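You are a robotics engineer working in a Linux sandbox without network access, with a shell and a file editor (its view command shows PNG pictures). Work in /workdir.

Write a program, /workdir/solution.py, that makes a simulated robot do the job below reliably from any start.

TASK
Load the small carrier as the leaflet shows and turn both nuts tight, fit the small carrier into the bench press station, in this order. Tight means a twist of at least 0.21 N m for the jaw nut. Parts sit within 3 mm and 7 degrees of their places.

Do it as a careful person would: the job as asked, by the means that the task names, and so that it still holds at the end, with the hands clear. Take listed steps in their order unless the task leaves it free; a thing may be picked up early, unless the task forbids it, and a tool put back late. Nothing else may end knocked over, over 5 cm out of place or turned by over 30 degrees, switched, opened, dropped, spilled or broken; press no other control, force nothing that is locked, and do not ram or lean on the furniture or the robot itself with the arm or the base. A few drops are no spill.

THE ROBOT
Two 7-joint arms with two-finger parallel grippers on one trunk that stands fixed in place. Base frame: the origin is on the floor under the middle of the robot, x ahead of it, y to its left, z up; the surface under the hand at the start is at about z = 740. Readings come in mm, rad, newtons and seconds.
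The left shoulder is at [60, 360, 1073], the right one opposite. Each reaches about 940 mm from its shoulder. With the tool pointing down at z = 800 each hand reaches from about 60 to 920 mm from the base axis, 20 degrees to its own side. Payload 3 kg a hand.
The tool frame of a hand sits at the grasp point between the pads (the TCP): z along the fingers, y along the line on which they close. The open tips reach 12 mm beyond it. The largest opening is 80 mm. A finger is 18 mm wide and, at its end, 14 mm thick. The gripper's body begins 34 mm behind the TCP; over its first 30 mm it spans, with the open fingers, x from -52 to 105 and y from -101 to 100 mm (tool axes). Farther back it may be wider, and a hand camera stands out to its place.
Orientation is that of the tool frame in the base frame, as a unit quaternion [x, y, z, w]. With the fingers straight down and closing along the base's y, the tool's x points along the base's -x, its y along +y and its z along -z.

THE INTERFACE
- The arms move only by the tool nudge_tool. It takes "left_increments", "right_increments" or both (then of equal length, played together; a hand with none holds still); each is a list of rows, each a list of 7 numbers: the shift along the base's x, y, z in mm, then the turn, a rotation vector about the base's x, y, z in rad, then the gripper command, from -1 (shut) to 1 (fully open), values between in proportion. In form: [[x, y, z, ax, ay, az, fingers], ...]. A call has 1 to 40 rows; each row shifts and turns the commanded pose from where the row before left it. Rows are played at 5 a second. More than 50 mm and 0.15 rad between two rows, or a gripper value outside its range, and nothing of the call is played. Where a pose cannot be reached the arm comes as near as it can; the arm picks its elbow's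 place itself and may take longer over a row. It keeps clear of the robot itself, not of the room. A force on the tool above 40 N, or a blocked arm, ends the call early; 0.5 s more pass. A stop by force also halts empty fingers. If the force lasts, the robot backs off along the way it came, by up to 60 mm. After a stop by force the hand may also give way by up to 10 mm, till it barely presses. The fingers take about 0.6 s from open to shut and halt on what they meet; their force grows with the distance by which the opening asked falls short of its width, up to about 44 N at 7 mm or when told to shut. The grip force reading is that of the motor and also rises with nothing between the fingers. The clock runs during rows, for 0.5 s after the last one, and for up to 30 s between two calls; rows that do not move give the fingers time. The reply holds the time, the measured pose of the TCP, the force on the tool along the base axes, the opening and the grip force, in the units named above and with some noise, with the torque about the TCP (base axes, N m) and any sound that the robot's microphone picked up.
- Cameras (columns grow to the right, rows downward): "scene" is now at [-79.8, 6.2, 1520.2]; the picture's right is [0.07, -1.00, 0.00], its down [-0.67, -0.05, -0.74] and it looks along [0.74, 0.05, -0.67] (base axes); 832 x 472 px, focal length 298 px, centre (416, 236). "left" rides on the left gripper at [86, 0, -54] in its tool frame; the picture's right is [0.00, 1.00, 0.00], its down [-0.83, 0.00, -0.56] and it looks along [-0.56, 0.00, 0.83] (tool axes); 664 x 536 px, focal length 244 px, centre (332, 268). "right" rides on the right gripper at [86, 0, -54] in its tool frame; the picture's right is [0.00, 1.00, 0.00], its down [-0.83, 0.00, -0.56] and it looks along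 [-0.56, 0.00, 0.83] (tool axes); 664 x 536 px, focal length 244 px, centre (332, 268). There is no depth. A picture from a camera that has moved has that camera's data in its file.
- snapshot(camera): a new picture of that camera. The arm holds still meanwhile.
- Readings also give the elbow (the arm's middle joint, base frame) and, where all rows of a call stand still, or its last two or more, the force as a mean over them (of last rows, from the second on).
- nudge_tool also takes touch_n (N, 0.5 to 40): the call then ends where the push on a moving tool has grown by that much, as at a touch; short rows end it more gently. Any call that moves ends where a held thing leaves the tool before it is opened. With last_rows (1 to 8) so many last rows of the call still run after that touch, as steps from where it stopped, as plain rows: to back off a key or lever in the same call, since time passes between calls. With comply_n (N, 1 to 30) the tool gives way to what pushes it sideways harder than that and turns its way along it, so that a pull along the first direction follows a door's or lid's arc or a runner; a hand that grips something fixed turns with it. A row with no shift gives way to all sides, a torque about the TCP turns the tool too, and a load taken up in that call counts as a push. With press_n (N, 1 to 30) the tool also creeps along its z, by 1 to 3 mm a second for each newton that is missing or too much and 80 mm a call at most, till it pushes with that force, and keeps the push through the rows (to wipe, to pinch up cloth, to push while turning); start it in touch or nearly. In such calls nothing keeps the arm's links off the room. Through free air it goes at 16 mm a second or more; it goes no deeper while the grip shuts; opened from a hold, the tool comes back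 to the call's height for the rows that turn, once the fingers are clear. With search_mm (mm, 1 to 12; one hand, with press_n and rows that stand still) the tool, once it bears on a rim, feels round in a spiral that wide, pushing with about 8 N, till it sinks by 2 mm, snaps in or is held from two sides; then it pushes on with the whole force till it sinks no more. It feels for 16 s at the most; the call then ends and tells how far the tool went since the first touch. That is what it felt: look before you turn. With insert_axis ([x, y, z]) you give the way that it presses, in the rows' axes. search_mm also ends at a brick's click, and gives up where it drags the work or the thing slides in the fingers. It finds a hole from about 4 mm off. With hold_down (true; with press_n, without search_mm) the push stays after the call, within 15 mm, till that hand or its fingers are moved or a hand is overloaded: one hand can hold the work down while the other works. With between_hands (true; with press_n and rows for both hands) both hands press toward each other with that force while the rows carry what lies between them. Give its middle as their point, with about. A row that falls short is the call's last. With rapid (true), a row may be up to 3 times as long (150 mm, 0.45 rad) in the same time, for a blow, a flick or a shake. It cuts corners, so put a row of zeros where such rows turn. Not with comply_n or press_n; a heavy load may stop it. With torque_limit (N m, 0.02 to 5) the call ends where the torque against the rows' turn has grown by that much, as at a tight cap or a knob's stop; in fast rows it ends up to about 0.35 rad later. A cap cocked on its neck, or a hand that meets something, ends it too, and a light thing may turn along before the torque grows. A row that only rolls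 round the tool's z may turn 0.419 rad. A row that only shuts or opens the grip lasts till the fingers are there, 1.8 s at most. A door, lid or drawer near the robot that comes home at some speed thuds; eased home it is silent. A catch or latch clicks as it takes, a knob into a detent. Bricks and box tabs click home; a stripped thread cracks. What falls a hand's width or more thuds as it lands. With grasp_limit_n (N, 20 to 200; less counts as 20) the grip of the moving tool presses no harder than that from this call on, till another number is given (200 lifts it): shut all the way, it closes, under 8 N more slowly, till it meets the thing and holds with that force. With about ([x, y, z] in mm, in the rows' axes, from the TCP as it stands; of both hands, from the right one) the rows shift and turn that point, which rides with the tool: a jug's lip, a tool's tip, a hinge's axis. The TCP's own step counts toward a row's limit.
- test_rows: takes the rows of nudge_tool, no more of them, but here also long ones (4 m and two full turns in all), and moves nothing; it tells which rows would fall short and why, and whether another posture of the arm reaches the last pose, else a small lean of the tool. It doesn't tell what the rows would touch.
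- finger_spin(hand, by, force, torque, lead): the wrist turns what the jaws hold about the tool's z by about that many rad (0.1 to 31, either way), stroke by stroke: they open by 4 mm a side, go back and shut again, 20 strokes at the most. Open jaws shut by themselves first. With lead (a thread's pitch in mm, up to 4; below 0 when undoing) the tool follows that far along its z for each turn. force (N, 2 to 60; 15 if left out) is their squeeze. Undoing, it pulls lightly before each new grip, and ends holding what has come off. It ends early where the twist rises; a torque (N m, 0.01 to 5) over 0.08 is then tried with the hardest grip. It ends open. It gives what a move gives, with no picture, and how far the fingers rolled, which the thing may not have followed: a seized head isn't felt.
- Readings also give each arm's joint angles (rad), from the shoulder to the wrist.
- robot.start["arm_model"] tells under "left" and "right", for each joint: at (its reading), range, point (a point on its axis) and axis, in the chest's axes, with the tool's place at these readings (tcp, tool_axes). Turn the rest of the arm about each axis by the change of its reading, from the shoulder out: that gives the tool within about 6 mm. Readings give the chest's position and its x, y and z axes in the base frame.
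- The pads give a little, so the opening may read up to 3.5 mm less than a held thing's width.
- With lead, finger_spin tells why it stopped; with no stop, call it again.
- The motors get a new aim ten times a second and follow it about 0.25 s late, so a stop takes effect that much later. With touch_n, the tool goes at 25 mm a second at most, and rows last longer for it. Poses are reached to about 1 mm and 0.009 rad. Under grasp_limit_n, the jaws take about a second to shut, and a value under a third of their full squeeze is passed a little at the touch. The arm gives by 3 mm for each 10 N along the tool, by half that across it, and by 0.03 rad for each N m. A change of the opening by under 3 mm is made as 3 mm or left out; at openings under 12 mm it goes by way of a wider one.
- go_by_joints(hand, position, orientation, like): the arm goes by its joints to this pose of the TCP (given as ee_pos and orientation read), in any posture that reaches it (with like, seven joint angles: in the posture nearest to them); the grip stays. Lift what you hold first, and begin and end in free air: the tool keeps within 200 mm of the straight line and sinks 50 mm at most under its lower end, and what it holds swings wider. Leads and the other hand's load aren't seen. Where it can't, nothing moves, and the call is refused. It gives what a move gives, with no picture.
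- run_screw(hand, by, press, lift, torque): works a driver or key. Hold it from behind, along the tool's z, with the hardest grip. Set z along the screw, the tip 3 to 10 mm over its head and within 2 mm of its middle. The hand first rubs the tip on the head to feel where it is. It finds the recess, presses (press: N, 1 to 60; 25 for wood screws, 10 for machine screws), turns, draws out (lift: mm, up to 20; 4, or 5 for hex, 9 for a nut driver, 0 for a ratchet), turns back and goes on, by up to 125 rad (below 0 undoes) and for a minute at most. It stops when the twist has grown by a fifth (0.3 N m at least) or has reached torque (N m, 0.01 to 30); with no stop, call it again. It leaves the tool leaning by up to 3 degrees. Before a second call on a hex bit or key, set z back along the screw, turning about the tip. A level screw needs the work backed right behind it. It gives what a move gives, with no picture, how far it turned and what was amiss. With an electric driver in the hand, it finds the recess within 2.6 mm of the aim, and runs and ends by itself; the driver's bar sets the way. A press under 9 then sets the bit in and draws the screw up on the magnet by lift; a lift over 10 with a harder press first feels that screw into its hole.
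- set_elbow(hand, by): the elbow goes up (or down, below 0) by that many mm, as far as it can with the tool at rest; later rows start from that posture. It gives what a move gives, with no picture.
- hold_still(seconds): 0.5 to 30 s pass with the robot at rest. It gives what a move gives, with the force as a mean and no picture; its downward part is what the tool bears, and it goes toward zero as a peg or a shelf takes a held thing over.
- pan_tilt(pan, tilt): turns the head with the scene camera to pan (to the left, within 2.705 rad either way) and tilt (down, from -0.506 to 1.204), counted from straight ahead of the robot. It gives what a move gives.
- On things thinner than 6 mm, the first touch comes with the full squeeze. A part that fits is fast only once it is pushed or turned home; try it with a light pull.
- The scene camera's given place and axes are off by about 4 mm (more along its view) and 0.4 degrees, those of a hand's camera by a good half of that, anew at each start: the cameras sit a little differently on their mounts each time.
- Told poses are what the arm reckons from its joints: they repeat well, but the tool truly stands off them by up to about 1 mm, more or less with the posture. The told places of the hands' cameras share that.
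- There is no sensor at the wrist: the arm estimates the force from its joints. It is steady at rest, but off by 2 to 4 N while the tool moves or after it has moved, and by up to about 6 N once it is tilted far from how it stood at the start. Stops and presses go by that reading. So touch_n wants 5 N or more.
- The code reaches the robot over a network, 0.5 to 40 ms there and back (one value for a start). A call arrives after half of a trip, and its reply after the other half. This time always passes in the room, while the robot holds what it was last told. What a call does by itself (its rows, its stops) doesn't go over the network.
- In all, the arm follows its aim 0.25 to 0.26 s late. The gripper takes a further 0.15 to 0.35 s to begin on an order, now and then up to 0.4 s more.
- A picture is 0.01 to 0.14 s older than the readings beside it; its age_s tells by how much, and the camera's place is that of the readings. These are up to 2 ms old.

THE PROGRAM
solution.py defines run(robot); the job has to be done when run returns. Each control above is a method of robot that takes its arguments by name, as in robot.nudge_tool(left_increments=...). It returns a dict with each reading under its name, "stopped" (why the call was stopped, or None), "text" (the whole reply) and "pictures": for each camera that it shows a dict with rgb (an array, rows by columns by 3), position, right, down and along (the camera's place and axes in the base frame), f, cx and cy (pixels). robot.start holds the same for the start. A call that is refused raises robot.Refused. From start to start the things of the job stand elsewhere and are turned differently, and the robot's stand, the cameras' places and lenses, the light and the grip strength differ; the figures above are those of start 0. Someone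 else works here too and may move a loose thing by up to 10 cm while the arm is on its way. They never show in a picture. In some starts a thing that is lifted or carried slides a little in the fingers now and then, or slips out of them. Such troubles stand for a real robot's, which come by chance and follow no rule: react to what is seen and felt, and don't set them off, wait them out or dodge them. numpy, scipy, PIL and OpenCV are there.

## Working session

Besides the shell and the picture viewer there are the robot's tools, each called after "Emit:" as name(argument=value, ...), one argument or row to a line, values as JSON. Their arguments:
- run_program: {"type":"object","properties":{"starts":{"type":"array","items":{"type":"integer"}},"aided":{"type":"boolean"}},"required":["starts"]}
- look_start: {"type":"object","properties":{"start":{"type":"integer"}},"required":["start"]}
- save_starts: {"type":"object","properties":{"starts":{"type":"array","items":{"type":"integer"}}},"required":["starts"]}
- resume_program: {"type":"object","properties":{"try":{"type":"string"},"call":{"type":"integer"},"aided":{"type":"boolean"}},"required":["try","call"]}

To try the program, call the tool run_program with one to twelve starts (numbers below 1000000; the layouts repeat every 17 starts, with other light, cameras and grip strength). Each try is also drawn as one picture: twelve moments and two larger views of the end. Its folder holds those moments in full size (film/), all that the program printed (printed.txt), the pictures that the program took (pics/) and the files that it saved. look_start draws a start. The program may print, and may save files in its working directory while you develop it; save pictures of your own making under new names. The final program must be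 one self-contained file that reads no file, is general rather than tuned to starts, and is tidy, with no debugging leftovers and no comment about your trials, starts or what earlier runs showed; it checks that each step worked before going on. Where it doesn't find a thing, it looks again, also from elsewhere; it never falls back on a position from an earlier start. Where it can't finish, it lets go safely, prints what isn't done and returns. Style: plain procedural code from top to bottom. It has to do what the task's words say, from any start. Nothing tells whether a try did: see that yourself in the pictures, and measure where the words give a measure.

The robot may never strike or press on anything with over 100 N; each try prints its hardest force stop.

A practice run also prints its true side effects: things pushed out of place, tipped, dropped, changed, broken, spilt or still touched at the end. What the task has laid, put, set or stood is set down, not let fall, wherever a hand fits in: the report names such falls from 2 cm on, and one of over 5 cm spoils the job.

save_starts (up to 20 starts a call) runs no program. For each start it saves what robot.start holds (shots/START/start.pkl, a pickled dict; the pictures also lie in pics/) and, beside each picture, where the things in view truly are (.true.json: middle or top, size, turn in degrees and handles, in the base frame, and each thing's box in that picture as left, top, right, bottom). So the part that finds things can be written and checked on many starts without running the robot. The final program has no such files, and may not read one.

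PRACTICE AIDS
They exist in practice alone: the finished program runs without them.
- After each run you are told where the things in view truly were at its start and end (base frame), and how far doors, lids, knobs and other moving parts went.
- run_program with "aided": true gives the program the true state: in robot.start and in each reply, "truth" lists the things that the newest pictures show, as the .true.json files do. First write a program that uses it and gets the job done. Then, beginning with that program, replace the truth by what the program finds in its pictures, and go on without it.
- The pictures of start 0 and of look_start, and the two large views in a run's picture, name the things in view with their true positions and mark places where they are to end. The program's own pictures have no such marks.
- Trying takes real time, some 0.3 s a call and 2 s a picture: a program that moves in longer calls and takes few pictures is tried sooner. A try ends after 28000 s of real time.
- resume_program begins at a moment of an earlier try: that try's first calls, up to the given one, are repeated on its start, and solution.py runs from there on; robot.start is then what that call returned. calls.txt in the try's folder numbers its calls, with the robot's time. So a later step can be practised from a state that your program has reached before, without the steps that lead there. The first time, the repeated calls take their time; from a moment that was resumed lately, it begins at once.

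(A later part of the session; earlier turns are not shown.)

```bash
cd /workdir && cat src/c_motion.py
```

```text
# ---------------------------------------------------------------- arms

rig = {"opening": {}, "lens": {}}
TRAVEL_HEIGHT = 900.0
WIDER, LOOSE = 17.0, 10.0
PLAIN_POSTURE = [0, -0.3, 0, 2.58, 0, 0.85, 0]


def reading(hand, name):
    return rig["readings"][f"{hand}_{name}"]


def tool_pose(hand):
    pose = shift(*reading(hand, "ee_pos"))
    pose[:3, :3] = Rotation.from_quat(reading(hand, "orientation")).as_matrix()
    return pose


def bearing(hand, pose):
    x, y, _ = pose[:3, 3] - SHOULDER[hand]
    return np.degrees(np.arctan2(y, x))


def middle_yaw(hand, pose):
    """The tool's yaw at which the wrist is in the middle of its range."""
    return bearing(hand, pose) - 45 * SIDE[hand]


def coordinates(hand, pose):
    """A tool pose as place, lean and yaw, with the yaw counted within the wrist's range."""
    yaw, middle = yaw_of(pose @ DOWN), middle_yaw(hand, pose)
    lean = Rotation.from_matrix((pose @ DOWN @ turn(z=-yaw))[:3, :3]).as_rotvec(degrees=True)
    return np.array([*pose[:3, 3], *lean[:2], middle + wrapped(yaw - middle)])


def pose_from(x, y, z, lean_x, lean_y, yaw):
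    return shift(x, y, z) @ turn(lean_x, lean_y) @ turn(z=yaw) @ DOWN


def spare_reach(hand, pose):
    """How much farther the arm could stretch with the tool at this pose."""
    to_shoulder = SHOULDER[hand] - moved(pose, (0, 0, -207))
    along = to_shoulder @ pose[:3, 2]
    return 719 - np.hypot(np.linalg.norm(to_shoulder - along * pose[:3, 2]) - 88, along)


def within_reach(hand, pose):
    """The pose, leaned toward the shoulder as far as is needed and raised so that no finger dips."""
    outward = turn(z=bearing(hand, pose))
    for lean in np.arange(0, 30, 0.5):
        leaned = outward @ turn(y=-lean) @ outward.T @ pose
        leaned[:3, 3] = pose[:3, 3] + (0, 0, 0.7 * lean)
        if spare_reach(hand, leaned) > 3:
            break
    return leaned


def forearm_pose(hand, pose):
    """Where the forearm ends for a tool pose, with the elbow up and y toward the other arm."""
    flange = moved(pose, (0, 0, -207))
    wrist = flange
    for _ in range(3):
        span = wrist - SHOULDER[hand]
        length = np.linalg.norm(span)
        dip = np.arccos(np.clip((length ** 2 + 393 ** 2 - 327 ** 2) / (2 * length * 393), -1, 1)) + np.arctan(82.5 / 384)
        level = np.cross((0, 0, 1), span)
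        along = Rotation.from_rotvec(dip * level / np.linalg.norm(level)).apply(span / length)
        axis = np.cross(along, pose[:3, 2])
        axis /= np.linalg.norm(axis)
        wrist = flange - 88 * np.cross(pose[:3, 2], axis)
    forearm = shift(*wrist)
    forearm[:3, :3] = np.stack([np.cross(-SIDE[hand] * axis, along), -SIDE[hand] * axis, along], 1)
    return forearm


def play(hand, steps, **options):
    """Plays rows of shifts and turns. Returns whether they ran to their end."""
    rows = [[*map(float, step), rig["opening"][hand] / 40 - 1] for step in steps]
    for first in range(0, len(rows), 40):
        rig["readings"] = rig["robot"].nudge_tool(**{f"{hand}_increments": rows[first:first + 40]}, **options)
        if rig["readings"]["stopped"]:
            return False
    return True


def move(hand, *poses, step=45.0, swing=8.0, **options):
    """Takes the tool through poses, by at most step mm and swing degrees a row."""
    last, steps = tool_pose(hand), []
    for pose in poses:
        start = coordinates(hand, last)
        way = coordinates(hand, pose) - start
        count = int(max(np.linalg.norm(way[:3]) / step, (np.linalg.norm(way[3:5]) + abs(way[5])) / swing)) + 1
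        for k in range(1, count + 1):
            now = pose_from(*(start + way * k / count))
            steps.append([*(now - last)[:3, 3], *Rotation.from_matrix(now[:3, :3] @ last[:3, :3].T).as_rotvec()])
            last = now
    return play(hand, steps, **options)


def rise(hand, by, step=10.0):
    return move(hand, shift(z=by) @ tool_pose(hand), step=step)


def sink_to(hand, pose, heights=(5, 2.5, 0)):
    """Comes down to a pose in short stages, each of which makes up for what the one before it missed."""
    for height in heights:
        move(hand, shift(z=height) @ pose, step=5)


def travel(hand, pose, opening=None):
    """Goes to a pose by way of a height that clears everything on the bench."""
    if opening is not None:
        rig["opening"][hand] = opening
    here = tool_pose(hand)
    if alike(here, pose, 15, 15):
        return move(hand, pose, step=20)
    over = [shift(z=TRAVEL_HEIGHT - end[2, 3]) @ end for end in (here, pose)]
    return move(hand, *[top for top, end in zip(over, (here, pose)) if end[2, 3] < TRAVEL_HEIGHT], pose, step=35)


def twisted(hand):
    """How far the upper arm has drifted round its own axis, in rad."""
    return abs(reading(hand, "joint angles")[2])


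def park(hand):
    """Takes an empty hand aside, and there brings its arm back to a plain posture."""
    aside = pose_from(480, 360 * SIDE[hand], 1000, 0, 0, 0)
    if apart(tool_pose(hand), aside) > 10:
        travel(hand, aside, 80)
    if twisted(hand) > 0.3:
        with contextlib.suppress(rig["robot"].Refused):
            rig["readings"] = rig["robot"].go_by_joints(
                hand=hand, position=aside[:3, 3].tolist(), orientation=[0, 1, 0, 0], like=PLAIN_POSTURE)


def make_way_for(hand):
    park("left" if hand == "right" else "right")
    if twisted(hand) > 0.7:
        park(hand)


def grip(hand, opening, **options):
    rig["opening"][hand] = opening
    play(hand, np.zeros((2, 6)), **options)


def holding(hand, width):
    return rig["opening"][hand] == 0 and abs(reading(hand, "grip_width") - width + 0.6) < 3


def let_go(hand):
    """Opens the fingers, after setting down whatever is still between them."""
    width = reading(hand, "grip_width")
    if rig["opening"][hand] == 0 and width > 2:
        move(hand, shift(z=TABLE + 12 - tool_pose(hand)[2, 3]) @ tool_pose(hand), step=2, touch_n=6)
        grip(hand, min(80, width + LOOSE))
    rise(hand, 35)


def pause(seconds=0.5):
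    rig["readings"] = rig["robot"].hold_still(seconds=seconds)


def look(hand):
    """A view from a hand's camera. The first one with open fingers also calibrates it."""
    pause()
    picture = rig["robot"].snapshot(camera=hand)["pictures"][hand]
    opening = reading(hand, "grip_width")
    told = Rotation.from_matrix(np.stack([picture[axis] for axis in ("right", "down", "along")], 1))
    tool = shift(*reading(hand, "ee_pos"))
    tool[:3, :3] = told.as_matrix() @ LENS[:3, :3].T
    view = {"rgb": np.asarray(picture["rgb"], np.float32), "f": picture["f"], "tool": tool,
            "centre": np.array([picture["cx"], picture["cy"]]),
            "solids": placed(finger_solids(opening), tool)["solids"]}
    if hand not in rig["lens"] and opening > 75:
        lens, share = lens_pose(view, tool, opening)
        if share > 0.8:
            rig["lens"][hand] = lens
    view["camera"] = tool @ rig["lens"].get(hand, LENS)
    return view


def behind(view, *things):
    """The view, with things (shape, pose) added to what may hide something."""
    return dict(view, solids=view["solids"] + [solid for thing in things for solid in placed(*thing)["solids"]])


# ---------------------------------------------------------------- keeping clear
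# A relief is a map of the heights of what stands on the bench, one cell for each square mm.

RELIEF_CORNER, RELIEF_SIZE = np.array([300, -600]), (900, 1600)
HEADROOM = 12.0
STEEPEST = 54.0


def relief_of(things):
    relief = np.full(RELIEF_SIZE, TABLE, np.float32)
    solids = [corners for thing in things for corners in placed(*thing)["corners"]]
    for corners in sorted(solids, key=lambda corners: corners[:, 2].max()):
        cells = np.round(corners[:, :2] - RELIEF_CORNER).astype(np.int32)
        cv2.fillConvexPoly(relief, cv2.convexHull(cells[:, ::-1].copy()), corners[:, 2].max())
    return relief


def ground(relief, points):
    cells = np.clip(points[..., :2] - RELIEF_CORNER + 0.5, 0, np.subtract(RELIEF_SIZE, 1)).astype(int)
    return relief[cells[..., 0], cells[..., 1]]


def overlap(relief, pose, points):
    """How far points that ride on a pose must rise to be clear of the relief."""
    points = moved(pose, points)
    return (ground(relief, points) - points[:, 2]).max()


def arm_overlap(hand, relief, pose, points):
    """How far the tool must rise for both the points that ride on it and the forearm to be clear."""
    return max(overlap(relief, pose, points), overlap(relief, forearm_pose(hand, pose), forearm_points()))


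def comfortable(hand, pose, slack=0.0):
    """Whether the arm reaches a pose with its wrist neither at the end of its turn nor stretched straight."""
    wound = abs(coordinates(hand, pose)[5] - middle_yaw(hand, pose))
    outward = pose[:3, 2] @ turn(z=bearing(hand, pose))[:3, 0]
    lean = tilt_of(pose @ DOWN)
    return (lean < STEEPEST and spare_reach(hand, pose) > 3 + slack and wound + lean / 2 < 162 - slack
            and -0.4 + slack / 150 < outward < 0.64 - slack / 150)


def usable(hand, pose, opening, relief, slack=0.0):
    return comfortable(hand, pose, slack) and arm_overlap(hand, relief, pose, hand_points(opening)) < 0.5


def low_route(hand, stops, points, relief):
    """Coordinates of waypoints along the stops, each as low as keeps the points clear."""
    places = [coordinates(hand, stop) for stop in stops]
    route = [places[0]]
    for start, end in zip(places, places[1:]):
        count = int(max(np.linalg.norm((end - start)[:2]) / 22, np.linalg.norm((end - start)[3:]) / 8)) + 1
        route += list(np.linspace(start, end, 5 * count + 1)[1:])
    clear = [place[2] + arm_overlap(hand, relief, pose_from(*place), points) + HEADROOM for place in route]
    route, clear = np.array(route[::5]), maximum_filter1d(clear, 17, mode="nearest")[::5]
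    clear[[0, -1]] = np.maximum(clear, route[:, 2])[[0, -1]]
    route[:, 2] = np.minimum(np.maximum.accumulate(clear), np.maximum.accumulate(clear[::-1])[::-1])
    return route
```

```bash
cd /workdir && sed -n 318,505p src/d_task.py
```

```text
def pinch_faces(kind, pose):
    """Where a part can be pinched: the line of closing, the width, and points midway between the two faces."""
    half_x, half_y, bottom, top = PARTS[kind]["body"]
    halves, body = np.array([half_x, half_y, (top - bottom) / 2]), pose @ shift(z=(top + bottom) / 2)
    if kind in ROUND:
        body = body @ turn(z=np.degrees(np.arctan2(-body[2, 0], body[2, 1])))
        sides = [(body @ turn(z=spin), 0, halves * (0, 0, 1)) for spin in range(0, 180 if abs(body[2, 2]) > 0.97 else 1, 30)]
    else:
        sides = [(body, 0, halves * (0, 1, 1)), (body, 1, halves * (1, 0, 1))]
    ends = (middle_of(kind, pose) @ shift(*-pose[:3, 3]) @ pose, 2, np.minimum(halves, 2.5 if kind in ROUND else 13) * (1, 1, 0))
    for place, axis, spans in sides + [ends]:
        width = (2 * half_x, 2 * half_y, length_of(kind))[axis]
        if abs(place[2, axis]) < 0.65 and width < 80 - LOOSE:
            for sign in (1, -1):
                yield sign * place[:3, axis], width, moved(place, grid_of(np.eye(3), spans, 1.5))


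def pinches(hand, kind, pose, relief):
    """The ways to close the fingers on a part as it lies: how awkward each is, the tool's pose and the width."""
    for closing, width, face in pinch_faces(kind, pose):
        sideways = np.cross(closing, (0, 0, -1)) / np.linalg.norm(closing[:2])
        square = shift(*face.mean(0))
        square[:3, :3] = np.stack([sideways, closing, np.cross(sideways, closing)], 1)
        for lean in (0, 18, -18, 35, -35, 44, 52):
            for aside in range(-25, 26, 5):
                tool = square @ shift(aside) @ turn(y=lean) @ shift(z=-3)
                if not comfortable(hand, tool, 5):
                    continue
                tool = tool @ shift(z=min(0, 29 + moved(inverse(tool) @ pose, corners_of(kind))[:, 2].min()))
                higher = max(0, arm_overlap(hand, relief, tool, hand_points(width + LOOSE)) + 0.3)
                tool = shift(*square[:3, 2] * higher / square[2, 2]) @ tool
                x, _, z = moved(inverse(tool), face).T
                bite = np.min([9 - abs(x), 11.5 - z, z + 4], axis=0).max()
                if bite > 2:
                    yield abs(lean) / 20 + abs(x.mean()) / 5 - min(bite, 6) + 3 * (width != width_of(kind)), tool, width


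def grasps_for(hand, kind, pose, seat):
    """The grasps of a part, the handiest first, each as the part's pose, the tool's pose and the width.

    Those that lead straight to the seat come before those that only serve to set the part right.
    """
    relief = relief_of(things())
    if tilt_of(pose) < 2.5:
        pose = upright(*pose[:3, 3], yaw_of(pose))
    for same in equals(kind, pose):
        tool = same @ usual_grasp(kind)
        if tilt_of(same) < 30 and usable(hand, within_reach(hand, tool), width_of(kind) + LOOSE, relief):
            yield same, tool, width_of(kind)
            break
    choices, offered = [], []
    for awkward, tool, width in pinches(hand, kind, pose, maximum_filter(relief, 5)):
        hold = inverse(tool) @ pose
        on_bench = hold_for_bench(kind, hold, width)
        if hold_for_seat(hand, kind, seat, hold, width, relief) is not None:
            choices.append((awkward, tool, width))
        elif on_bench is not None:
            choices.append((awkward + 5 + tilt_of(on_bench[1]) / 2, tool, width))
    for _, tool, width in sorted(choices, key=lambda choice: choice[0]):
        if not any(alike(tool, other, 60, 25) for other in offered):
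            offered.append(tool)
            yield pose, tool, width


def room_for(hand, kind, hold, width, rest):
    """A free, level place near the hand at which it can set a held part to rest, and if possible grip it better."""
    relief = maximum_filter(relief_of(things()), 11)
    radius = np.linalg.norm(moved(rest, corners_of(kind))[:, :2], axis=1).max()
    footprint = grid_of(np.eye(3)[:2], (radius + 10, radius + 10), 2)
    spots = [bench["press"] @ shift(x, y) for x in range(-390, -149, 20) for y in range(-360, 601, 20)]
    spots = [shift(z=ground(relief, spot[:3, 3]) - TABLE) @ spot for spot in spots
             if np.ptp(ground(relief, moved(spot, footprint))) < 0.1
             and apart(spot, bench["carrier"]) > 140 and hand_for_side(hand, spot) == hand]
    places = [spot @ turn(z=yaw) for spot in sorted(spots, key=lambda spot: apart(spot, tool_pose(hand)))
              for yaw in range(0, 360, 15)]
    setting = (rest @ inverse(hold), width + LOOSE)
    better = (usual_grasp(kind), width_of(kind) + WIDER) if tilt_of(rest) < 1 else (TIPPING, 70)
    for grasps, place in itertools.product(([setting, better], [setting]), places):
        if all(usable(hand, place @ grasp, opening, relief, 10) for grasp, opening in grasps):
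            return place @ rest
    raise RuntimeError(f"there is no room to set a {kind} down")


# ---------------------------------------------------------------- loading

def draw_closer(hand, jaw, by):
    """Hooks both fingers behind a jaw that lies too far off to be gripped, and draws it closer."""
    outward = jaw if abs(wrapped(yaw_of(jaw) - bearing(hand, jaw))) < 90 else jaw @ turn(z=180)
    hook = outward @ shift(31, 0, 17.5) @ turn(y=-35) @ turn(z=180) @ DOWN
    travel(hand, shift(z=30) @ hook, 44)
    if not move(hand, hook, step=6, touch_n=10):
        rise(hand, 1.5)
    move(hand, shift(*-(by + 6) * outward[:3, 0]) @ tool_pose(hand), step=4, touch_n=30)
    move(hand, shift(*5 * outward[:3, 0]) @ tool_pose(hand), shift(z=40) @ hook, step=12)
    return shift(*-by * outward[:3, 0]) @ jaw


def drag_clear(hand, kind, pose):
    """Sets the shut fingers on a part that they can't get round, and drags it toward open ground."""
    relief, middle = relief_of(things()), middle_of(kind, pose)
    surroundings = maximum_filter(relief, 41)

    def crowding(way):
        there = shift(*way) @ pose
        bumps = [overlap(relief, shift(*way * share) @ pose, outline_of(kind)) for share in (0.25, 0.5, 0.75, 1)]
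        near_edge = max(0, -400 - (inverse(bench["press"]) @ there)[0, 3])
        return 10 * np.maximum(bumps, 1).sum() + ground(surroundings, moved(there, outline_of(kind))).mean() + near_edge

    way = min((moved(turn(z=angle), (30, 0, 0)) for angle in range(0, 360, 20)), key=crowding)
    for aside, lean, yaw in itertools.product((0, 5, -5, 10, -10), (0, 20, 40), range(0, 360, 15)):
        tool = middle @ shift(z=1) @ turn(z=yaw) @ DOWN @ turn(y=lean) @ shift(7 * np.sign(lean), aside, -12)
        if all(usable(hand, shift(*way * share) @ tool, 0, relief) for share in (0, 0.5, 1)):
            travel(hand, shift(z=length_of(kind) / 2 + 15) @ tool, 2)
            if not move(hand, tool, step=3, touch_n=5):
                pressed = shift(z=-1.5) @ tool_pose(hand)
                move(hand, pressed, shift(*way) @ pressed, step=3, touch_n=20)
            rise(hand, 35)
            return
    raise RuntimeError(f"a {kind} lies where the fingers can't get at it")


def pick(hand, kind, pose, square, width):
    """Closes the fingers on a part from a tool pose that is square to it. Returns whether they hold it."""
    grasp = within_reach(hand, square)
    back = np.array([0, 0, 1]) - square[2, 1] * square[:3, 1]
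    travel(hand, shift(*28 * back) @ grasp, width + LOOSE)
    move(hand, shift(*24 * back) @ grasp)
    move(hand, grasp, step=10, touch_n=8)
    if tool_pose(hand)[2, 3] < grasp[2, 3] + 3:
        grip(hand, 0)
        if holding(hand, width):
            missed = inverse(square) @ tool_pose(hand)
            pitch = np.degrees(np.arctan2(missed[0, 2], missed[2, 2]))
            held.update(kind=kind, width=width,
                        hold=inverse(square @ shift(missed[0, 3], 0, missed[2, 3]) @ turn(y=pitch)) @ pose)
            return True
        grip(hand, width + LOOSE)
    rise(hand, 35)
    return False


def carry(hand, goal):
    """Takes the held part to a pose by the lowest way that is clear. Returns whether it got there."""
    here, there = tool_pose(hand), goal @ inverse(held["hold"])
    stages = [([there], 12)]
    if not alike(here, there, 15, 15):
        low, high = corners_of(held["kind"]).min(0) - (5, 5, 0), corners_of(held["kind"]).max(0) + (5, 5, 0)
        points = np.vstack([hand_points(held["width"]), moved(held["hold"], box_points(*zip(low, high), 3))])
        detour, relief = shift(*(bench["carrier"] @ shift(110) - there)[:2, 3]) @ there, relief_of(things())
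        ways = [[here, there]] + ([[here, detour, there]] if comfortable(hand, detour, 5) else [])
        route = min((low_route(hand, way, points, relief) for way in ways), key=lambda route: route[:, 2].max() + len(route))
        stages = [([pose_from(*route[0])], 8), ([pose_from(*waypoint) for waypoint in route[1:]], 25)] + stages
    return all(move(hand, *poses, step=step) and holding(hand, held["width"]) for poses, step in stages)


def see_hold(view):
    """Brings the hold up to date from a picture: as it was, unless the part has clearly slid."""
    tool, shape, hold = view["tool"], SHAPES[held["kind"]], held["hold"]
    into_part = np.kron(np.eye(2), abs(hold[:3, :3].T))
    pose, share = fit([view], shape, tool @ hold, into_part @ (0.5, 0.2, 0.3, 0.7, 0.5, 0.2))
    poses = [tool @ turn(y=pitch) @ hold for pitch in range(-24, 25, 3)]
    level = np.cross(tool[:3, 1], (0, 0, 1))
    slid, slid_share = search([view], shape, poses, (np.cross(level, tool[:3, 1]), level), (14, 2),
                              into_part @ (1.5, 0.3, 2, 1.5, 3, 0.5))
    if slid_share > max(share + 0.12, 0.55):
        held["hold"] = inverse(tool) @ slid
    elif share > 0.5:
        held["hold"] = inverse(tool) @ pose


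def line_up(hand, seat):
    """Holds the part just over its seat, true to it by sight. Returns whether it is there."""
    entrance = shift(z=PARTS[held["kind"]]["entry"]) @ seat
    if not carry(hand, shift(z=11) @ bench["carrier"] @ entrance):
        return False
    view = look(hand)
    if not holding(hand, held["width"]):
        return False
    see_hold(behind(view, (stack(), bench["carrier"])))
    if not follow_carrier(behind(view, (SHAPES[held["kind"]], view["tool"] @ held["hold"]))):
        return False
    hover = bench["carrier"] @ entrance @ inverse(held["hold"])
    if not alike(hover, tool_pose(hand), 4, 3):
        return False
    sink_to(hand, shift(z=2) @ hover)
    return holding(hand, held["width"])
```

```bash
cd /workdir && cat src/a_shapes.py && cat t2.py res.py && ls runs | tail -30
```

```text
"""Loads the small carrier, tightens its nuts and fits it into the bench press.

Things are found by matching edge models of them to the pictures of the hand cameras.
Lengths are in mm, angles in degrees, and a pose is a 4 x 4 matrix in the base frame.
"""
import contextlib
import functools
import itertools

import cv2
import numpy as np
from scipy.ndimage import gaussian_filter1d, maximum_filter, maximum_filter1d
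from scipy.spatial import ConvexHull
from scipy.spatial.transform import Rotation

TABLE = 740.0
SHOULDER = {"left": np.array([60.0, 360.0, 1073.0]), "right": np.array([60.0, -360.0, 1073.0])}
SIDE = {"left": 1, "right": -1}


# ---------------------------------------------------------------- poses

def shift(x=0.0, y=0.0, z=0.0):
    pose = np.eye(4)
    pose[:3, 3] = x, y, z
    return pose


def turn(x=0.0, y=0.0, z=0.0):
    pose = np.eye(4)
    pose[:3, :3] = Rotation.from_rotvec([x, y, z], degrees=True).as_matrix()
    return pose


def upright(x, y, z, yaw=0.0):
    return shift(x, y, z) @ turn(z=yaw)


def moved(pose, points):
    return np.asarray(points, float) @ pose[:3, :3].T + pose[:3, 3]


def yaw_of(pose):
    return np.degrees(np.arctan2(pose[1, 0] - pose[0, 1], pose[0, 0] + pose[1, 1]))


def tilt_of(pose):
    return np.degrees(np.arccos(np.clip(pose[2, 2], -1, 1)))


def wrapped(angle, period=360.0):
    return (angle + period / 2) % period - period / 2


def apart(one, other):
    return np.linalg.norm(one[:2, 3] - other[:2, 3])


def alike(one, other, distance, angle):
    between = Rotation.from_matrix(one[:3, :3].T @ other[:3, :3])
    return apart(one, other) < distance and np.degrees(between.magnitude()) < angle


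inverse = np.linalg.inv
DOWN = turn(y=180)
LENS = shift(85.7, 0, -54.6) @ turn(y=-34.2) @ turn(z=90)


# ---------------------------------------------------------------- shapes
# A shape has edges (a point and a direction in each row), rods (x, y, radius, bottom, top),
# whose outline depends on where they are seen from, and convex solids, as planes and as corners.

def shape_of(edges=(), rods=(), solids=(), corners=()):
    return {"edges": np.reshape(edges, (-1, 6)), "rods": list(rods), "solids": list(solids), "corners": list(corners)}


def joined(*shapes):
    return shape_of(np.vstack([shape["edges"] for shape in shapes]),
                    *[[item for shape in shapes for item in shape[key]] for key in ("rods", "solids", "corners")])


def placed(shape, pose):
    edges = np.hstack([moved(pose, shape["edges"][:, :3]), shape["edges"][:, 3:] @ pose[:3, :3].T])
    rods = [(*moved(pose, (x, y, 0))[:2], r, z0 + pose[2, 3], z1 + pose[2, 3])
            for x, y, r, z0, z1 in shape["rods"]]
    return shape_of(edges, rods, [solid @ inverse(pose) for solid in shape["solids"]],
                    [moved(pose, corners) for corners in shape["corners"]])


def line(start, end, gap):
    start, way = np.array(start, float), np.subtract(end, start)
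    length = np.linalg.norm(way)
    count = max(2, int(length / gap))
    along = (np.arange(count)[:, None] + 0.5) / count
    return np.hstack([start + along * way, np.tile(way / length, (count, 1))])


def path(corners, gap):
    return shape_of(np.vstack([line(a, b, gap) for a, b in zip(corners, corners[1:])]))


def ring(x, y, z, radius):
    angles = np.linspace(0, 2 * np.pi, int(10 + 2 * radius), endpoint=False)
    cos, sin = np.cos(angles), np.sin(angles)
    return shape_of(np.stack([x + radius * cos, y + radius * sin, z + 0 * cos, -sin, cos, 0 * cos], 1))


def frame(x, y, z, half_x, half_y, gap, corner=1.0):
    sides = []
    for s in (1, -1):
        sides.append(line((x - half_x + corner, y + s * half_y, z), (x + half_x - corner, y + s * half_y, z), gap))
        sides.append(line((x + s * half_x, y - half_y + corner, z), (x + s * half_x, y + half_y - corner, z), gap))
    return shape_of(np.vstack(sides))


def hull(points):
    return shape_of(solids=[np.unique(ConvexHull(points).equations.round(5), axis=0)], corners=[np.array(points, float)])


def box(x, y, half_x, half_y, bottom, top):
    return hull([(x + a * half_x, y + b * half_y, z) for a in (1, -1) for b in (1, -1) for z in (bottom, top)])


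def slab(x, y, half_x, half_y, bottom, top, gap, corner=1.0):
    return joined(frame(x, y, top, half_x, half_y, gap, corner), frame(x, y, bottom, half_x, half_y, gap, corner),
                  box(x, y, half_x, half_y, bottom, top))


def rod(x, y, radius, bottom, top):
    ends = np.vstack([ring(x, y, z, radius)["edges"][:, :3] for z in (bottom, top)])
    return joined(shape_of(rods=[(x, y, radius, bottom + 1, top - 1)]), hull(ends))


def cylinder(radius, bottom, top, chamfer):
    rims = joined(ring(0, 0, bottom + chamfer, radius), ring(0, 0, top - chamfer, radius),
                  ring(0, 0, top, radius - chamfer))
    return joined(rims, shape_of(rods=[(0, 0, radius, bottom + chamfer, top - chamfer)]), hull(rims["edges"][:, :3]))


def both_sides(build):
    return joined(build(1), build(-1))


PLATE_OUTLINE = [(-25, 0), (25, 0), (25, 34), (13, 46), (-13, 46), (-25, 34), (-25, 0)]
RAIL_OUTLINE = [(45, 82), (-39, 82), (-70, 94), (-70, 110), (45, 110)]

SHAPES = {
    "carrier": joined(
        slab(0, 0, 54, 80, 0, 12, 6, corner=5),
        both_sides(lambda s: joined(ring(0, 32 * s, 12, 6.4), rod(0, 66 * s, 3.7, 12, 97),
                                    frame(43.5 * s, 0, 19, 2.55, 25.2, 5), frame(43.5 * s, 0, 19, 8, 32, 6),
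                                    box(43.5 * s, 0, 8, 32, 12, 19))),
        frame(-64, 0, 30, 10, 16, 6), box(-64, 0, 10, 16, 0, 30),
        box(-110, 0, 36, 14, 9, 37), box(-149.5, 0, 3.5, 20, 2, 43)),
    "press": joined(
        path([(-73, -100, 30), (-73, 100, 30)], 7), path([(-73, -100, 24), (-73, 100, 24)], 7),
        path([(56, -75, 30), (56, 75, 30)], 7), box(17, 0, 90, 110, 0, 30),
        both_sides(lambda s: joined(path([(x, y * s, 42) for x, y in RAIL_OUTLINE], 6),
                                    path([(x, y * s, 30) for x, y in RAIL_OUTLINE[:3]], 6),
                                    hull([(x, y * s, z) for x, y in RAIL_OUTLINE for z in (30, 42)])))),
    "head board": joined(slab(0, 0, 130, 125, 0, 14, 12, corner=10),
                         box(-105, 52.5, 7, 30, 13, 14.2), box(-45, 0, 4, 76, 13, 14.2)),
    "jaw board": joined(slab(0, 0, 95, 95, 0, 18, 10, corner=10),
                        box(-65, 0, 7, 73, 17, 18.2), both_sides(lambda s: box(-5.5, 40 * s, 3, 3, 17, 24))),
    "dowel": cylinder(6, 0, 26.4, 1),
    "pad": joined(slab(0, 0, 26, 48, 0, 8, 4, corner=4), both_sides(lambda s: ring(0, 32 * s, 8, 6.4))),
    "side plate": joined(
        both_sides(lambda s: joined(path([(2.7 * s, y, z) for y, z in PLATE_OUTLINE], 3),
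                                    path([(-2, 25 * s, 34), (2, 25 * s, 34)], 1),
                                    path([(-2, 13 * s, 46), (2, 13 * s, 46)], 1),
                                    path([(-2, 25 * s, 0), (2, 25 * s, 0)], 1))),
        hull([(x, y, z) for x in (2.7, -2.7) for y, z in PLATE_OUTLINE])),
    "head": joined(
        slab(0, 0, 38.8, 48, 1, 36.6, 5, corner=6), slab(0, 0, 23, 35.8, 36.6, 54, 4, corner=6),
        both_sides(lambda s: ring(0, 18 * s, 53.7, 6))),
    "jaw": joined(slab(0, 0, 18, 80, 0, 10, 5, corner=4),
                  both_sides(lambda s: joined(ring(0, 18 * s, 10, 7.9), ring(0, 66 * s, 10, 4.5)))),
    "nut": joined(cylinder(15, 5.6, 14.6, 0.05), ring(0, 0, 14.6, 4.3), rod(0, 0, 8, 0, 5.6), ring(0, 0, 0, 8)),
    "guide": joined(cylinder(5.8, 0, 40, 0.6), ring(0, 0, 40, 3.4)),
    "drift": joined(cylinder(7.7, 13, 33, 0.7), rod(0, 0, 2.9, 0, 13)),
}


def finger_solids(opening):
    """The two fingers, in the tool frame."""
    inner = opening / 2
    outline = [(8, -4), (14, -4), (28, -19), (28, -40), (14, -40)]
    return both_sides(lambda s: joined(box(0, s * (inner + 7), 9.5, 7, -5.5, 11),
                                       hull([(x, s * (inner + y), z) for x in (10, -10) for y, z in outline])))


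def box_points(x, y, z, gap):
    """Points on the faces of a box that spans the given ranges."""
    steps = [np.linspace(start, end, int(abs(end - start) / gap) + 2) for start, end in (x, y, z)]
    grid = np.stack(np.meshgrid(*steps), -1).reshape(-1, 3)
    return grid[((grid == grid.min(0)) | (grid == grid.max(0))).any(1)]


@functools.cache
def hand_points(opening):
    """Points on the hand, its camera and the wrist, in the tool frame."""
    fingers = [box_points((-half, half), (s * (opening / 2 + inner), s * (opening / 2 + outer)), z, 2.5)
               for half, inner, outer, z in ((9, 0, 15, (-4, 12)), (10, 8, 22, (-12, -4)), (11, 10, 29, (-34, -12)))
               for s in (1, -1)]
    rest = [box_points(x, (-half, half), z, 4)
            for x, half, z in (((-22, 22), 104, (-42, -33)), ((-32, 32), 104, (-108, -42)), ((-50, -32), 18, (-80, -42)),
                               ((32, 104), 17, (-85, -57)), ((70, 90), 17, (-57, -47)),
                               ((-55, 55), 55, (-150, -108)), ((-70, 70), 70, (-270, -150)))]
    return np.vstack(fingers + rest)


@functools.cache
def forearm_points():
    """Points round the forearm's end, which bulges out along the wrist's axis (y) and runs back along -z."""
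    rim = ring(0, 0, 0, 70)["edges"][::2, :2]
    side = [(x, y, z) for x, z in rim for y in range(0, 126, 5)]
    end = [(x * share, 150 - 25 * share ** 2, z * share) for x, z in rim for share in np.arange(0.1, 1, 0.08)]
    return np.vstack([side, end, box_points((-50, 50), (60, 130), (-150, 0), 5)])


def pad_edges(opening):
    """The edges of the black pads that the hand's camera sees, in the tool frame."""
    runs = [((8.7, 1, 9.7), (8.7, 8, 9.7)), ((8.7, 9.45, 9.4), (8.7, 9.6, -3.1)), ((6.7, 9.25, -4.6), (-7.3, 9.25, -4.6)),
            ((-9.3, 3, -5), (-9.3, 8, -5)), ((-9.3, 0.4, 0.9), (-9.3, 0.4, -3.6))]
    return joined(*[path([(x, s * (opening / 2 + y), z) for x, y, z in run], 0.8) for run in runs for s in (1, -1)])
def state(tag):
    look("left")
    t=[t for t in _D["truth"] if t["name"] in ("small carrier","clamp jaw")]
    _say("!!",tag,np.array(reading("left","ee_pos")),"F",reading("left","ft_force"),"T",reading("left","ft_torque"),"w",reading("left","grip_width"),[(x["centre"],x["tilt"],x["foot_top_z"]) for x in t])
for variant in ("tip","plain","slow"):
    see_at_press()
    target = bench["carrier"] @ BY_JAW
    travel("left", target @ shift(z=-30), 54)
    move("left", target @ shift(z=-8), target @ shift(z=4), step=4, touch_n=6)
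    rise("left", 1.5)
    state("open")
    grip("left", 0)
    state("shut")
    grasp = inverse(bench["carrier"]) @ tool_pose("left"); c=bench["carrier"]; here=tool_pose("left")
    for k in range(1,9):
        goal=c@shift(z=2)@tipped(k*1.0)@grasp if variant!="plain" else shift(z=2.7*k)@here
        if not move("left",goal,step=3 if variant!="slow" else 0.5) or not holding("left",36): break
        state(variant+str(k))
    if holding("left",36): move("left",here,step=3)
    grip("left", 54)
    move("left", tool_pose("left") @ shift(z=-55), step=12)
#!/usr/bin/env python3
"""res.py RUN CALL codefile : build a dev solution that resumes with the state stored at or before CALL"""
import sys, pickle, base64, subprocess
run, call, code = sys.argv[1], int(sys.argv[2]), open(sys.argv[3]).read()
log, states = pickle.load(open(f"/workdir/runs/{run}/log.pkl", "rb"))[:2]
k = max(c for c in states if c <= call)
name, a, bench, loaded, lens, opening, waiting, held = (list(states[k]) + [{}, {}])[:8]
print("state at", k, name, [x for x in a if isinstance(x, str)], "loaded", list(loaded), opening)
blob = base64.b64encode(pickle.dumps((bench, loaded, lens, opening, waiting, held))).decode()
body = "\n".join("    " + l for l in code.split("\n"))
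open("/workdir/src/_res.py", "w").write(f'''

def _run(robot):
    import base64
    b, l, lens, opening, w, h = _pk.loads(base64.b64decode("{blob}"))
    bench.update(b); loaded.update(l); waiting.update(w); held.update(h); rig["lens"].update(lens)
    rig.update(robot=robot, readings=robot.start, opening=opening)
    _D["calls"] = {call}
{body}
''')
subprocess.run(["./mk.sh", "src/_res.py"], cwd="/workdir")
026_start25
026_start34
027_start1
027_start36
028_start1
029_start36
029_start5
030_start5
031_start40
031_start41
031_start42
031_start43
031_start44
031_start45
032_start40
033_start41
033_start44
034_start46
034_start47
034_start48
034_start49
034_start50
034_start51
034_start52
034_start53
034_start54
034_start55
034_start56
034_start57
035_start49
```

```bash
cd /workdir && cat runs/035_start49/log.txt | grep '!!' | cut -c1-260; ls runs/034_start49 runs/034_start49/film; cat src/z_debug.py
```

```text
 860.0 c545 !! open [798.   88.1 826.9] F [-0.2, -2.0, -1.1] T [0.21, 0.02, 0.1] w 54.0 [([748.0, 89.0, 789.0], 0, [740.0, 838.0]), ([798.0, 88.0, 819.0], 0, [814.0, 824.0])]
 863.0 c548 !! shut [798.   88.1 826.9] F [0.3, -1.8, -0.9] T [0.19, 0.19, -0.02] w 35.8 [([749.0, 89.0, 789.0], 0, [740.0, 838.0]), ([798.0, 88.0, 819.0], 0, [814.0, 824.0])]
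 865.0 c551 !! tip1 [796.4  88.7 827. ] F [2.9, -2.4, -7.5] T [0.16, 0.05, 0.03] w 35.8 [([747.0, 89.0, 789.0], 0, [740.0, 838.0]), ([796.0, 89.0, 819.0], 0, [814.0, 824.0])]
 867.0 c554 !! tip2 [794.9  87.6 830.2] F [0.7, -1.4, -14.1] T [0.09, 0.15, 0.06] w 36.0 [([746.0, 88.0, 789.0], 1, [739.0, 840.0]), ([796.0, 88.0, 820.0], 1, [815.0, 826.0])]
 869.1 c557 !! tip3 [793.7  88.2 840. ] F [0.7, -0.6, 0.7] T [0.05, -0.06, 0.08] w 0.0 [([750.0, 88.0, 789.0], 0, [740.0, 838.0]), ([799.0, 88.0, 819.0], 0, [814.0, 824.0])]
 889.5 c568 !! open [799.2  87.2 826.8] F [0.9, -2.2, -1.6] T [0.32, 0.01, 0.18] w 54.0 [([750.0, 88.0, 789.0], 0, [740.0, 838.0]), ([799.0, 88.0, 819.0], 0, [814.0, 824.0])]
 892.4 c571 !! shut [799.2  87.2 826.8] F [1.9, -1.3, -2.0] T [0.2, -0.05, -0.16] w 35.8 [([750.0, 88.0, 789.0], 0, [740.0, 838.0]), ([799.0, 88.0, 819.0], 0, [814.0, 824.0])]
 894.2 c574 !! plain1 [799.1  87.4 826.8] F [3.7, -2.2, -10.3] T [0.12, 0.06, 0.05] w 35.8 [([750.0, 88.0, 789.0], 0, [740.0, 838.0]), ([799.0, 88.0, 819.0], 0, [814.0, 824.0])]
 896.4 c577 !! plain2 [799.4  87.2 829.5] F [-0.3, -1.5, -18.0] T [0.22, -0.12, 0.06] w 35.8 [([750.0, 88.0, 789.0], 1, [739.0, 839.0]), ([800.0, 88.0, 820.0], 1, [814.0, 825.0])]
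 918.1 c588 !! open [799.9  87.8 827.1] F [-0.5, -0.8, -0.5] T [0.03, -0.06, 0.06] w 54.0 [([751.0, 88.0, 789.0], 0, [740.0, 838.0]), ([800.0, 88.0, 819.0], 0, [814.0, 824.0])]
 920.5 c591 !! shut [800.1  87.7 827. ] F [1.0, -1.4, -2.0] T [0.15, -0.07, 0.13] w 35.8 [([750.0, 88.0, 789.0], 0, [740.0, 838.0]), ([800.0, 88.0, 819.0], 0, [814.0, 824.0])]
 923.5 c594 !! slow1 [798.3  88.1 827.2] F [3.9, -1.8, -8.2] T [0.08, 0.24, 0.16] w 35.8 [([749.0, 88.0, 789.0], 0, [740.0, 838.0]), ([798.0, 89.0, 819.0], 0, [814.0, 824.0])]
 927.4 c597 !! slow2 [796.9  88.2 831.4] F [1.2, -1.3, -16.9] T [0.13, 0.1, 0.07] w 35.8 [([748.0, 88.0, 790.0], 1, [738.0, 841.0]), ([797.0, 89.0, 820.0], 1, [815.0, 826.0])]
runs/034_start49:
calls.txt
film
film.png
log.pkl
log.txt
pics
printed.txt
solution.py

runs/034_start49/film:
00_0s.png
01_40s.png
02_83s.png
03_137s.png
04_199s.png
05_277s.png
06_383s.png
07_531s.png
08_698s.png
09_863s.png
10_1010s.png
11_1135s.png


# ---- development hooks
import pickle as _pk, traceback as _tb, sys as _sys
np.set_printoptions(precision=1, suppress=True, linewidth=200)
_D = {"log": [], "truth": [], "depth": 0, "n": 0, "calls": 0}
_TN = {"dowel": "carrier dowel", "side plate": "side plate", "pad": "nylon pad", "head": "finned head", "jaw": "clamp jaw",
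       "guide": "short guide", "drift": "guide drift", "nut": "jaw nut"}


_print, _LOG = print, open("log.txt", "w")


def print(*a):
    _print(*a, file=_LOG, flush=True)
    if str(a[0]).startswith(("Done", "Stopped")):
        _print(*a)


def _p(pose):
    return "(%.1f %.1f %.1f y%.1f t%.1f)" % (*pose[:3, 3], yaw_of(pose), tilt_of(pose))


def _say(*a):
    print("%6.1f c%d" % (rig["readings"]["t"], _D["calls"]), *a)


def _true(kind, pose):
    name = _TN.get(kind, "small carrier")
    L = [t for t in _D["truth"] if t["name"] == name]
    if not L:
        return ""
    at = moved(pose, (-49.5, 0, 49)) if name == "small carrier" else pose[:3, 3]
    t = min(L, key=lambda t: np.linalg.norm(t["centre"][:2] - at[:2]))
    return "| true-est %s z %s yaw %s tilt %s" % (t["centre"][:2] - at[:2], t["foot_top_z"], t["yaw"] + 90, t["tilt"])


def _kind(shape):
    return next((k for k, s in SHAPES.items() if s is shape), "stack")


class _Robot:
    def __init__(s, r):
        s.r, s.start, s.Refused = r, r.start, r.Refused

    def __getattr__(s, name):
        def call(**k):
            out = getattr(s.r, name)(**k)
            _D["calls"] += 1
            if name == "snapshot":
                _D["truth"] = out.get("truth", [])
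            elif name == "go_by_joints":
                print("%6.1f c%d" % (out["t"], _D["calls"]), "  by joints", k["hand"], np.array(rig["readings"][k["hand"] + "_joint angles"]), np.array(out[k["hand"] + "_joint angles"]), out["stopped"] or "")
            elif name == "nudge_tool":
                h = "left" if "left_increments" in k else "right"
                opts = {a: b for a, b in k.items() if "incre" not in a}
                extra = [l for l in out["text"].split("\n") if l and "joints allow" not in l and not l.startswith(("hardest press", "stops so far", "left_", "right_", "t:", "chest", "head pan", "truth", "stopped", "left joints", "right joints"))]
                if out["stopped"] or opts or extra or (len(k[h + "_increments"]) == 2 and not np.any(np.array(k[h + "_increments"])[:, :6])) or _sys._getframe(3).f_code.co_name == "roll":
                    print("%6.1f c%d" % (out["t"], _D["calls"]), "  ", h[0], _sys._getframe(4).f_code.co_name.replace("<genexpr>", "carry"), opts, np.array(out[h + "_ee_pos"]), "F", out[h + "_ft_force"], "Tz", out[h + "_ft_torque"][2],
                          "w", out[h + "_grip_width"], out[h + "_gripper_force"], "STOP " + out["stopped"].split(":")[-1][:45] if out["stopped"] else "", [e[:110] for e in extra] or "")
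            return out
        return call


def _wrap(name):
    inner = globals()[name]

    def outer(view, shape, *a, **k):
        _D["depth"] += 1
        try:
            out = inner(view, shape, *a, **k)
        finally:
            _D["depth"] -= 1
        if _D["depth"] == 0 and _sys._getframe(1).f_code.co_name not in ("lens_pose", "refine"):
            pose, share = out
            kind = _kind(shape)
            _say("  #%d" % _D["calls"], _sys._getframe(1).f_code.co_name, kind, _p(pose), "share %.2f" % share,
                 _true(kind, pose) if kind in _TN or kind in ("stack", "carrier") else "")
            _D["log"].append(dict(call=_D["calls"], by=_sys._getframe(1).f_code.co_name, kind=kind, pose=pose, share=share, args=a, loaded=dict(loaded), bench=dict(bench),
                                  waiting=dict(waiting), held=dict(held), views=[{k: v for k, v in w.items() if k not in ("rgb", "maps", "solids")} for w in (view if isinstance(view, list) else [view])], truth=_D["truth"], r={k: v for k, v in rig["readings"].items() if k not in ("pictures", "text", "truth")}))
        return out
    globals()[name] = outer


for _n in ("fit", "search", "search_level"):
    _wrap(_n)


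def _announce(name):
    inner = globals()[name]

    def outer(*a, **k):
        _say("==", name, *[x for x in a[:2] if isinstance(x, str)])
        _D.setdefault("states", {})[_D["calls"]] = (name, a, dict(bench), dict(loaded), dict(rig["lens"]), dict(rig["opening"]), dict(waiting), dict(held))
        return inner(*a, **k)
    globals()[name] = outer


for _n in ("load", "slide_carrier", "tighten_nuts", "run_down", "tighten", "nose_onto_bed", "push_home", "draw_closer", "find_loose", "fit_into_press", "put_on_bench", "see_at_press", "drag_clear", "wind_up"):
    _announce(_n)
_sink = sink_to


def sink_to(hand, pose):
    _sink(hand, pose)
    _say("   sunk err", coordinates(hand, tool_pose(hand)) - coordinates(hand, pose))


_look = look


def look(hand):
    view = _look(hand)
    view.update(call=_D["calls"], hand=hand, width=reading(hand, "grip_width"))
    return view


_refine = refine


def refine(views, kind, pose, leans, relief):
    out, share = _refine(views, kind, pose, leans, relief)
    if len(leans) == 3:
        _say("     refine", len(leans), kind, _p(middle_of(kind, out) @ shift(*-out[:3, 3]) @ out), "share %.2f" % share, _true(kind, middle_of(kind, out)))
    return out, share


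_sightings = sightings


def sightings(views, kind, centre, radius, relief, count):
    _D.setdefault("sight", []).append(dict(call=_D["calls"], kind=kind, centre=centre, radius=radius, loaded=dict(loaded), bench=dict(bench), waiting=dict(waiting), truth=_D["truth"],
                                           views=[{k: v for k, v in w.items() if k not in ("rgb", "maps", "solids")} for w in views]))
    radius > 50 and _say("     truly", [(t["centre"], t["yaw"] + 90, t["tilt"], t["foot_top_z"]) for t in _D["truth"] if t["name"] == _TN[kind]])
    return _sightings(views, kind, centre, radius, relief, count)


_pick = pick


def pick(hand, kind, pose, square, width):
    grasp = inverse(pose) @ square
    if not alike(grasp, usual_grasp(kind), 0.1, 0.1) or tilt_of(pose) > 1:
        _say("     grasp", coordinates(hand, square), "in part", grasp[:3, 3], "z", grasp[:3, 2], "y", grasp[:3, 1], "w", width)
    return _pick(hand, kind, pose, square, width)


_play = play
_INJECT = {"p": 0.0, "most": 1, "rng": np.random.default_rng(0), "count": {}}


def play(hand, steps, **options):
    callers = [_sys._getframe(k).f_code.co_name for k in (1, 2, 3)]
    if "carry" in callers and _INJECT["p"] and rig["opening"][hand] == 0 and _INJECT["count"].get(len(loaded), 0) < _INJECT["most"]:
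        hits = np.flatnonzero(_INJECT["rng"].random(len(steps)) < _INJECT["p"])
        if len(hits) and hits[0] < 36:
            k = hits[0]
            _INJECT["count"][len(loaded)] = _INJECT["count"].get(len(loaded), 0) + 1
            rows = [[*map(float, step), -1 if n < k else (held["width"] + 4) / 40 - 1] for n, step in enumerate(steps[:k + 3])]
            rig["readings"] = rig["robot"].nudge_tool(**{f"{hand}_increments": rows})
            pause(1.0)
            _say("!! INJECTED DROP", held["kind"], reading(hand, "ee_pos"))
            rise(hand, 20)
            grip(hand, 0)
            return False
    return _play(hand, steps, **options)


_run = run


def run(robot):
    try:
        _run(_Robot(robot))
        _say("RETURNED")
    except Exception:
        _tb.print_exc(limit=-3, file=_sys.stdout)
        for c in ("left", "right", "scene"):
            robot.snapshot(camera=c)
    finally:
        _pk.dump((_D["log"], _D.get("states"), _D.get("sight")), open("log.pkl", "wb"))
```

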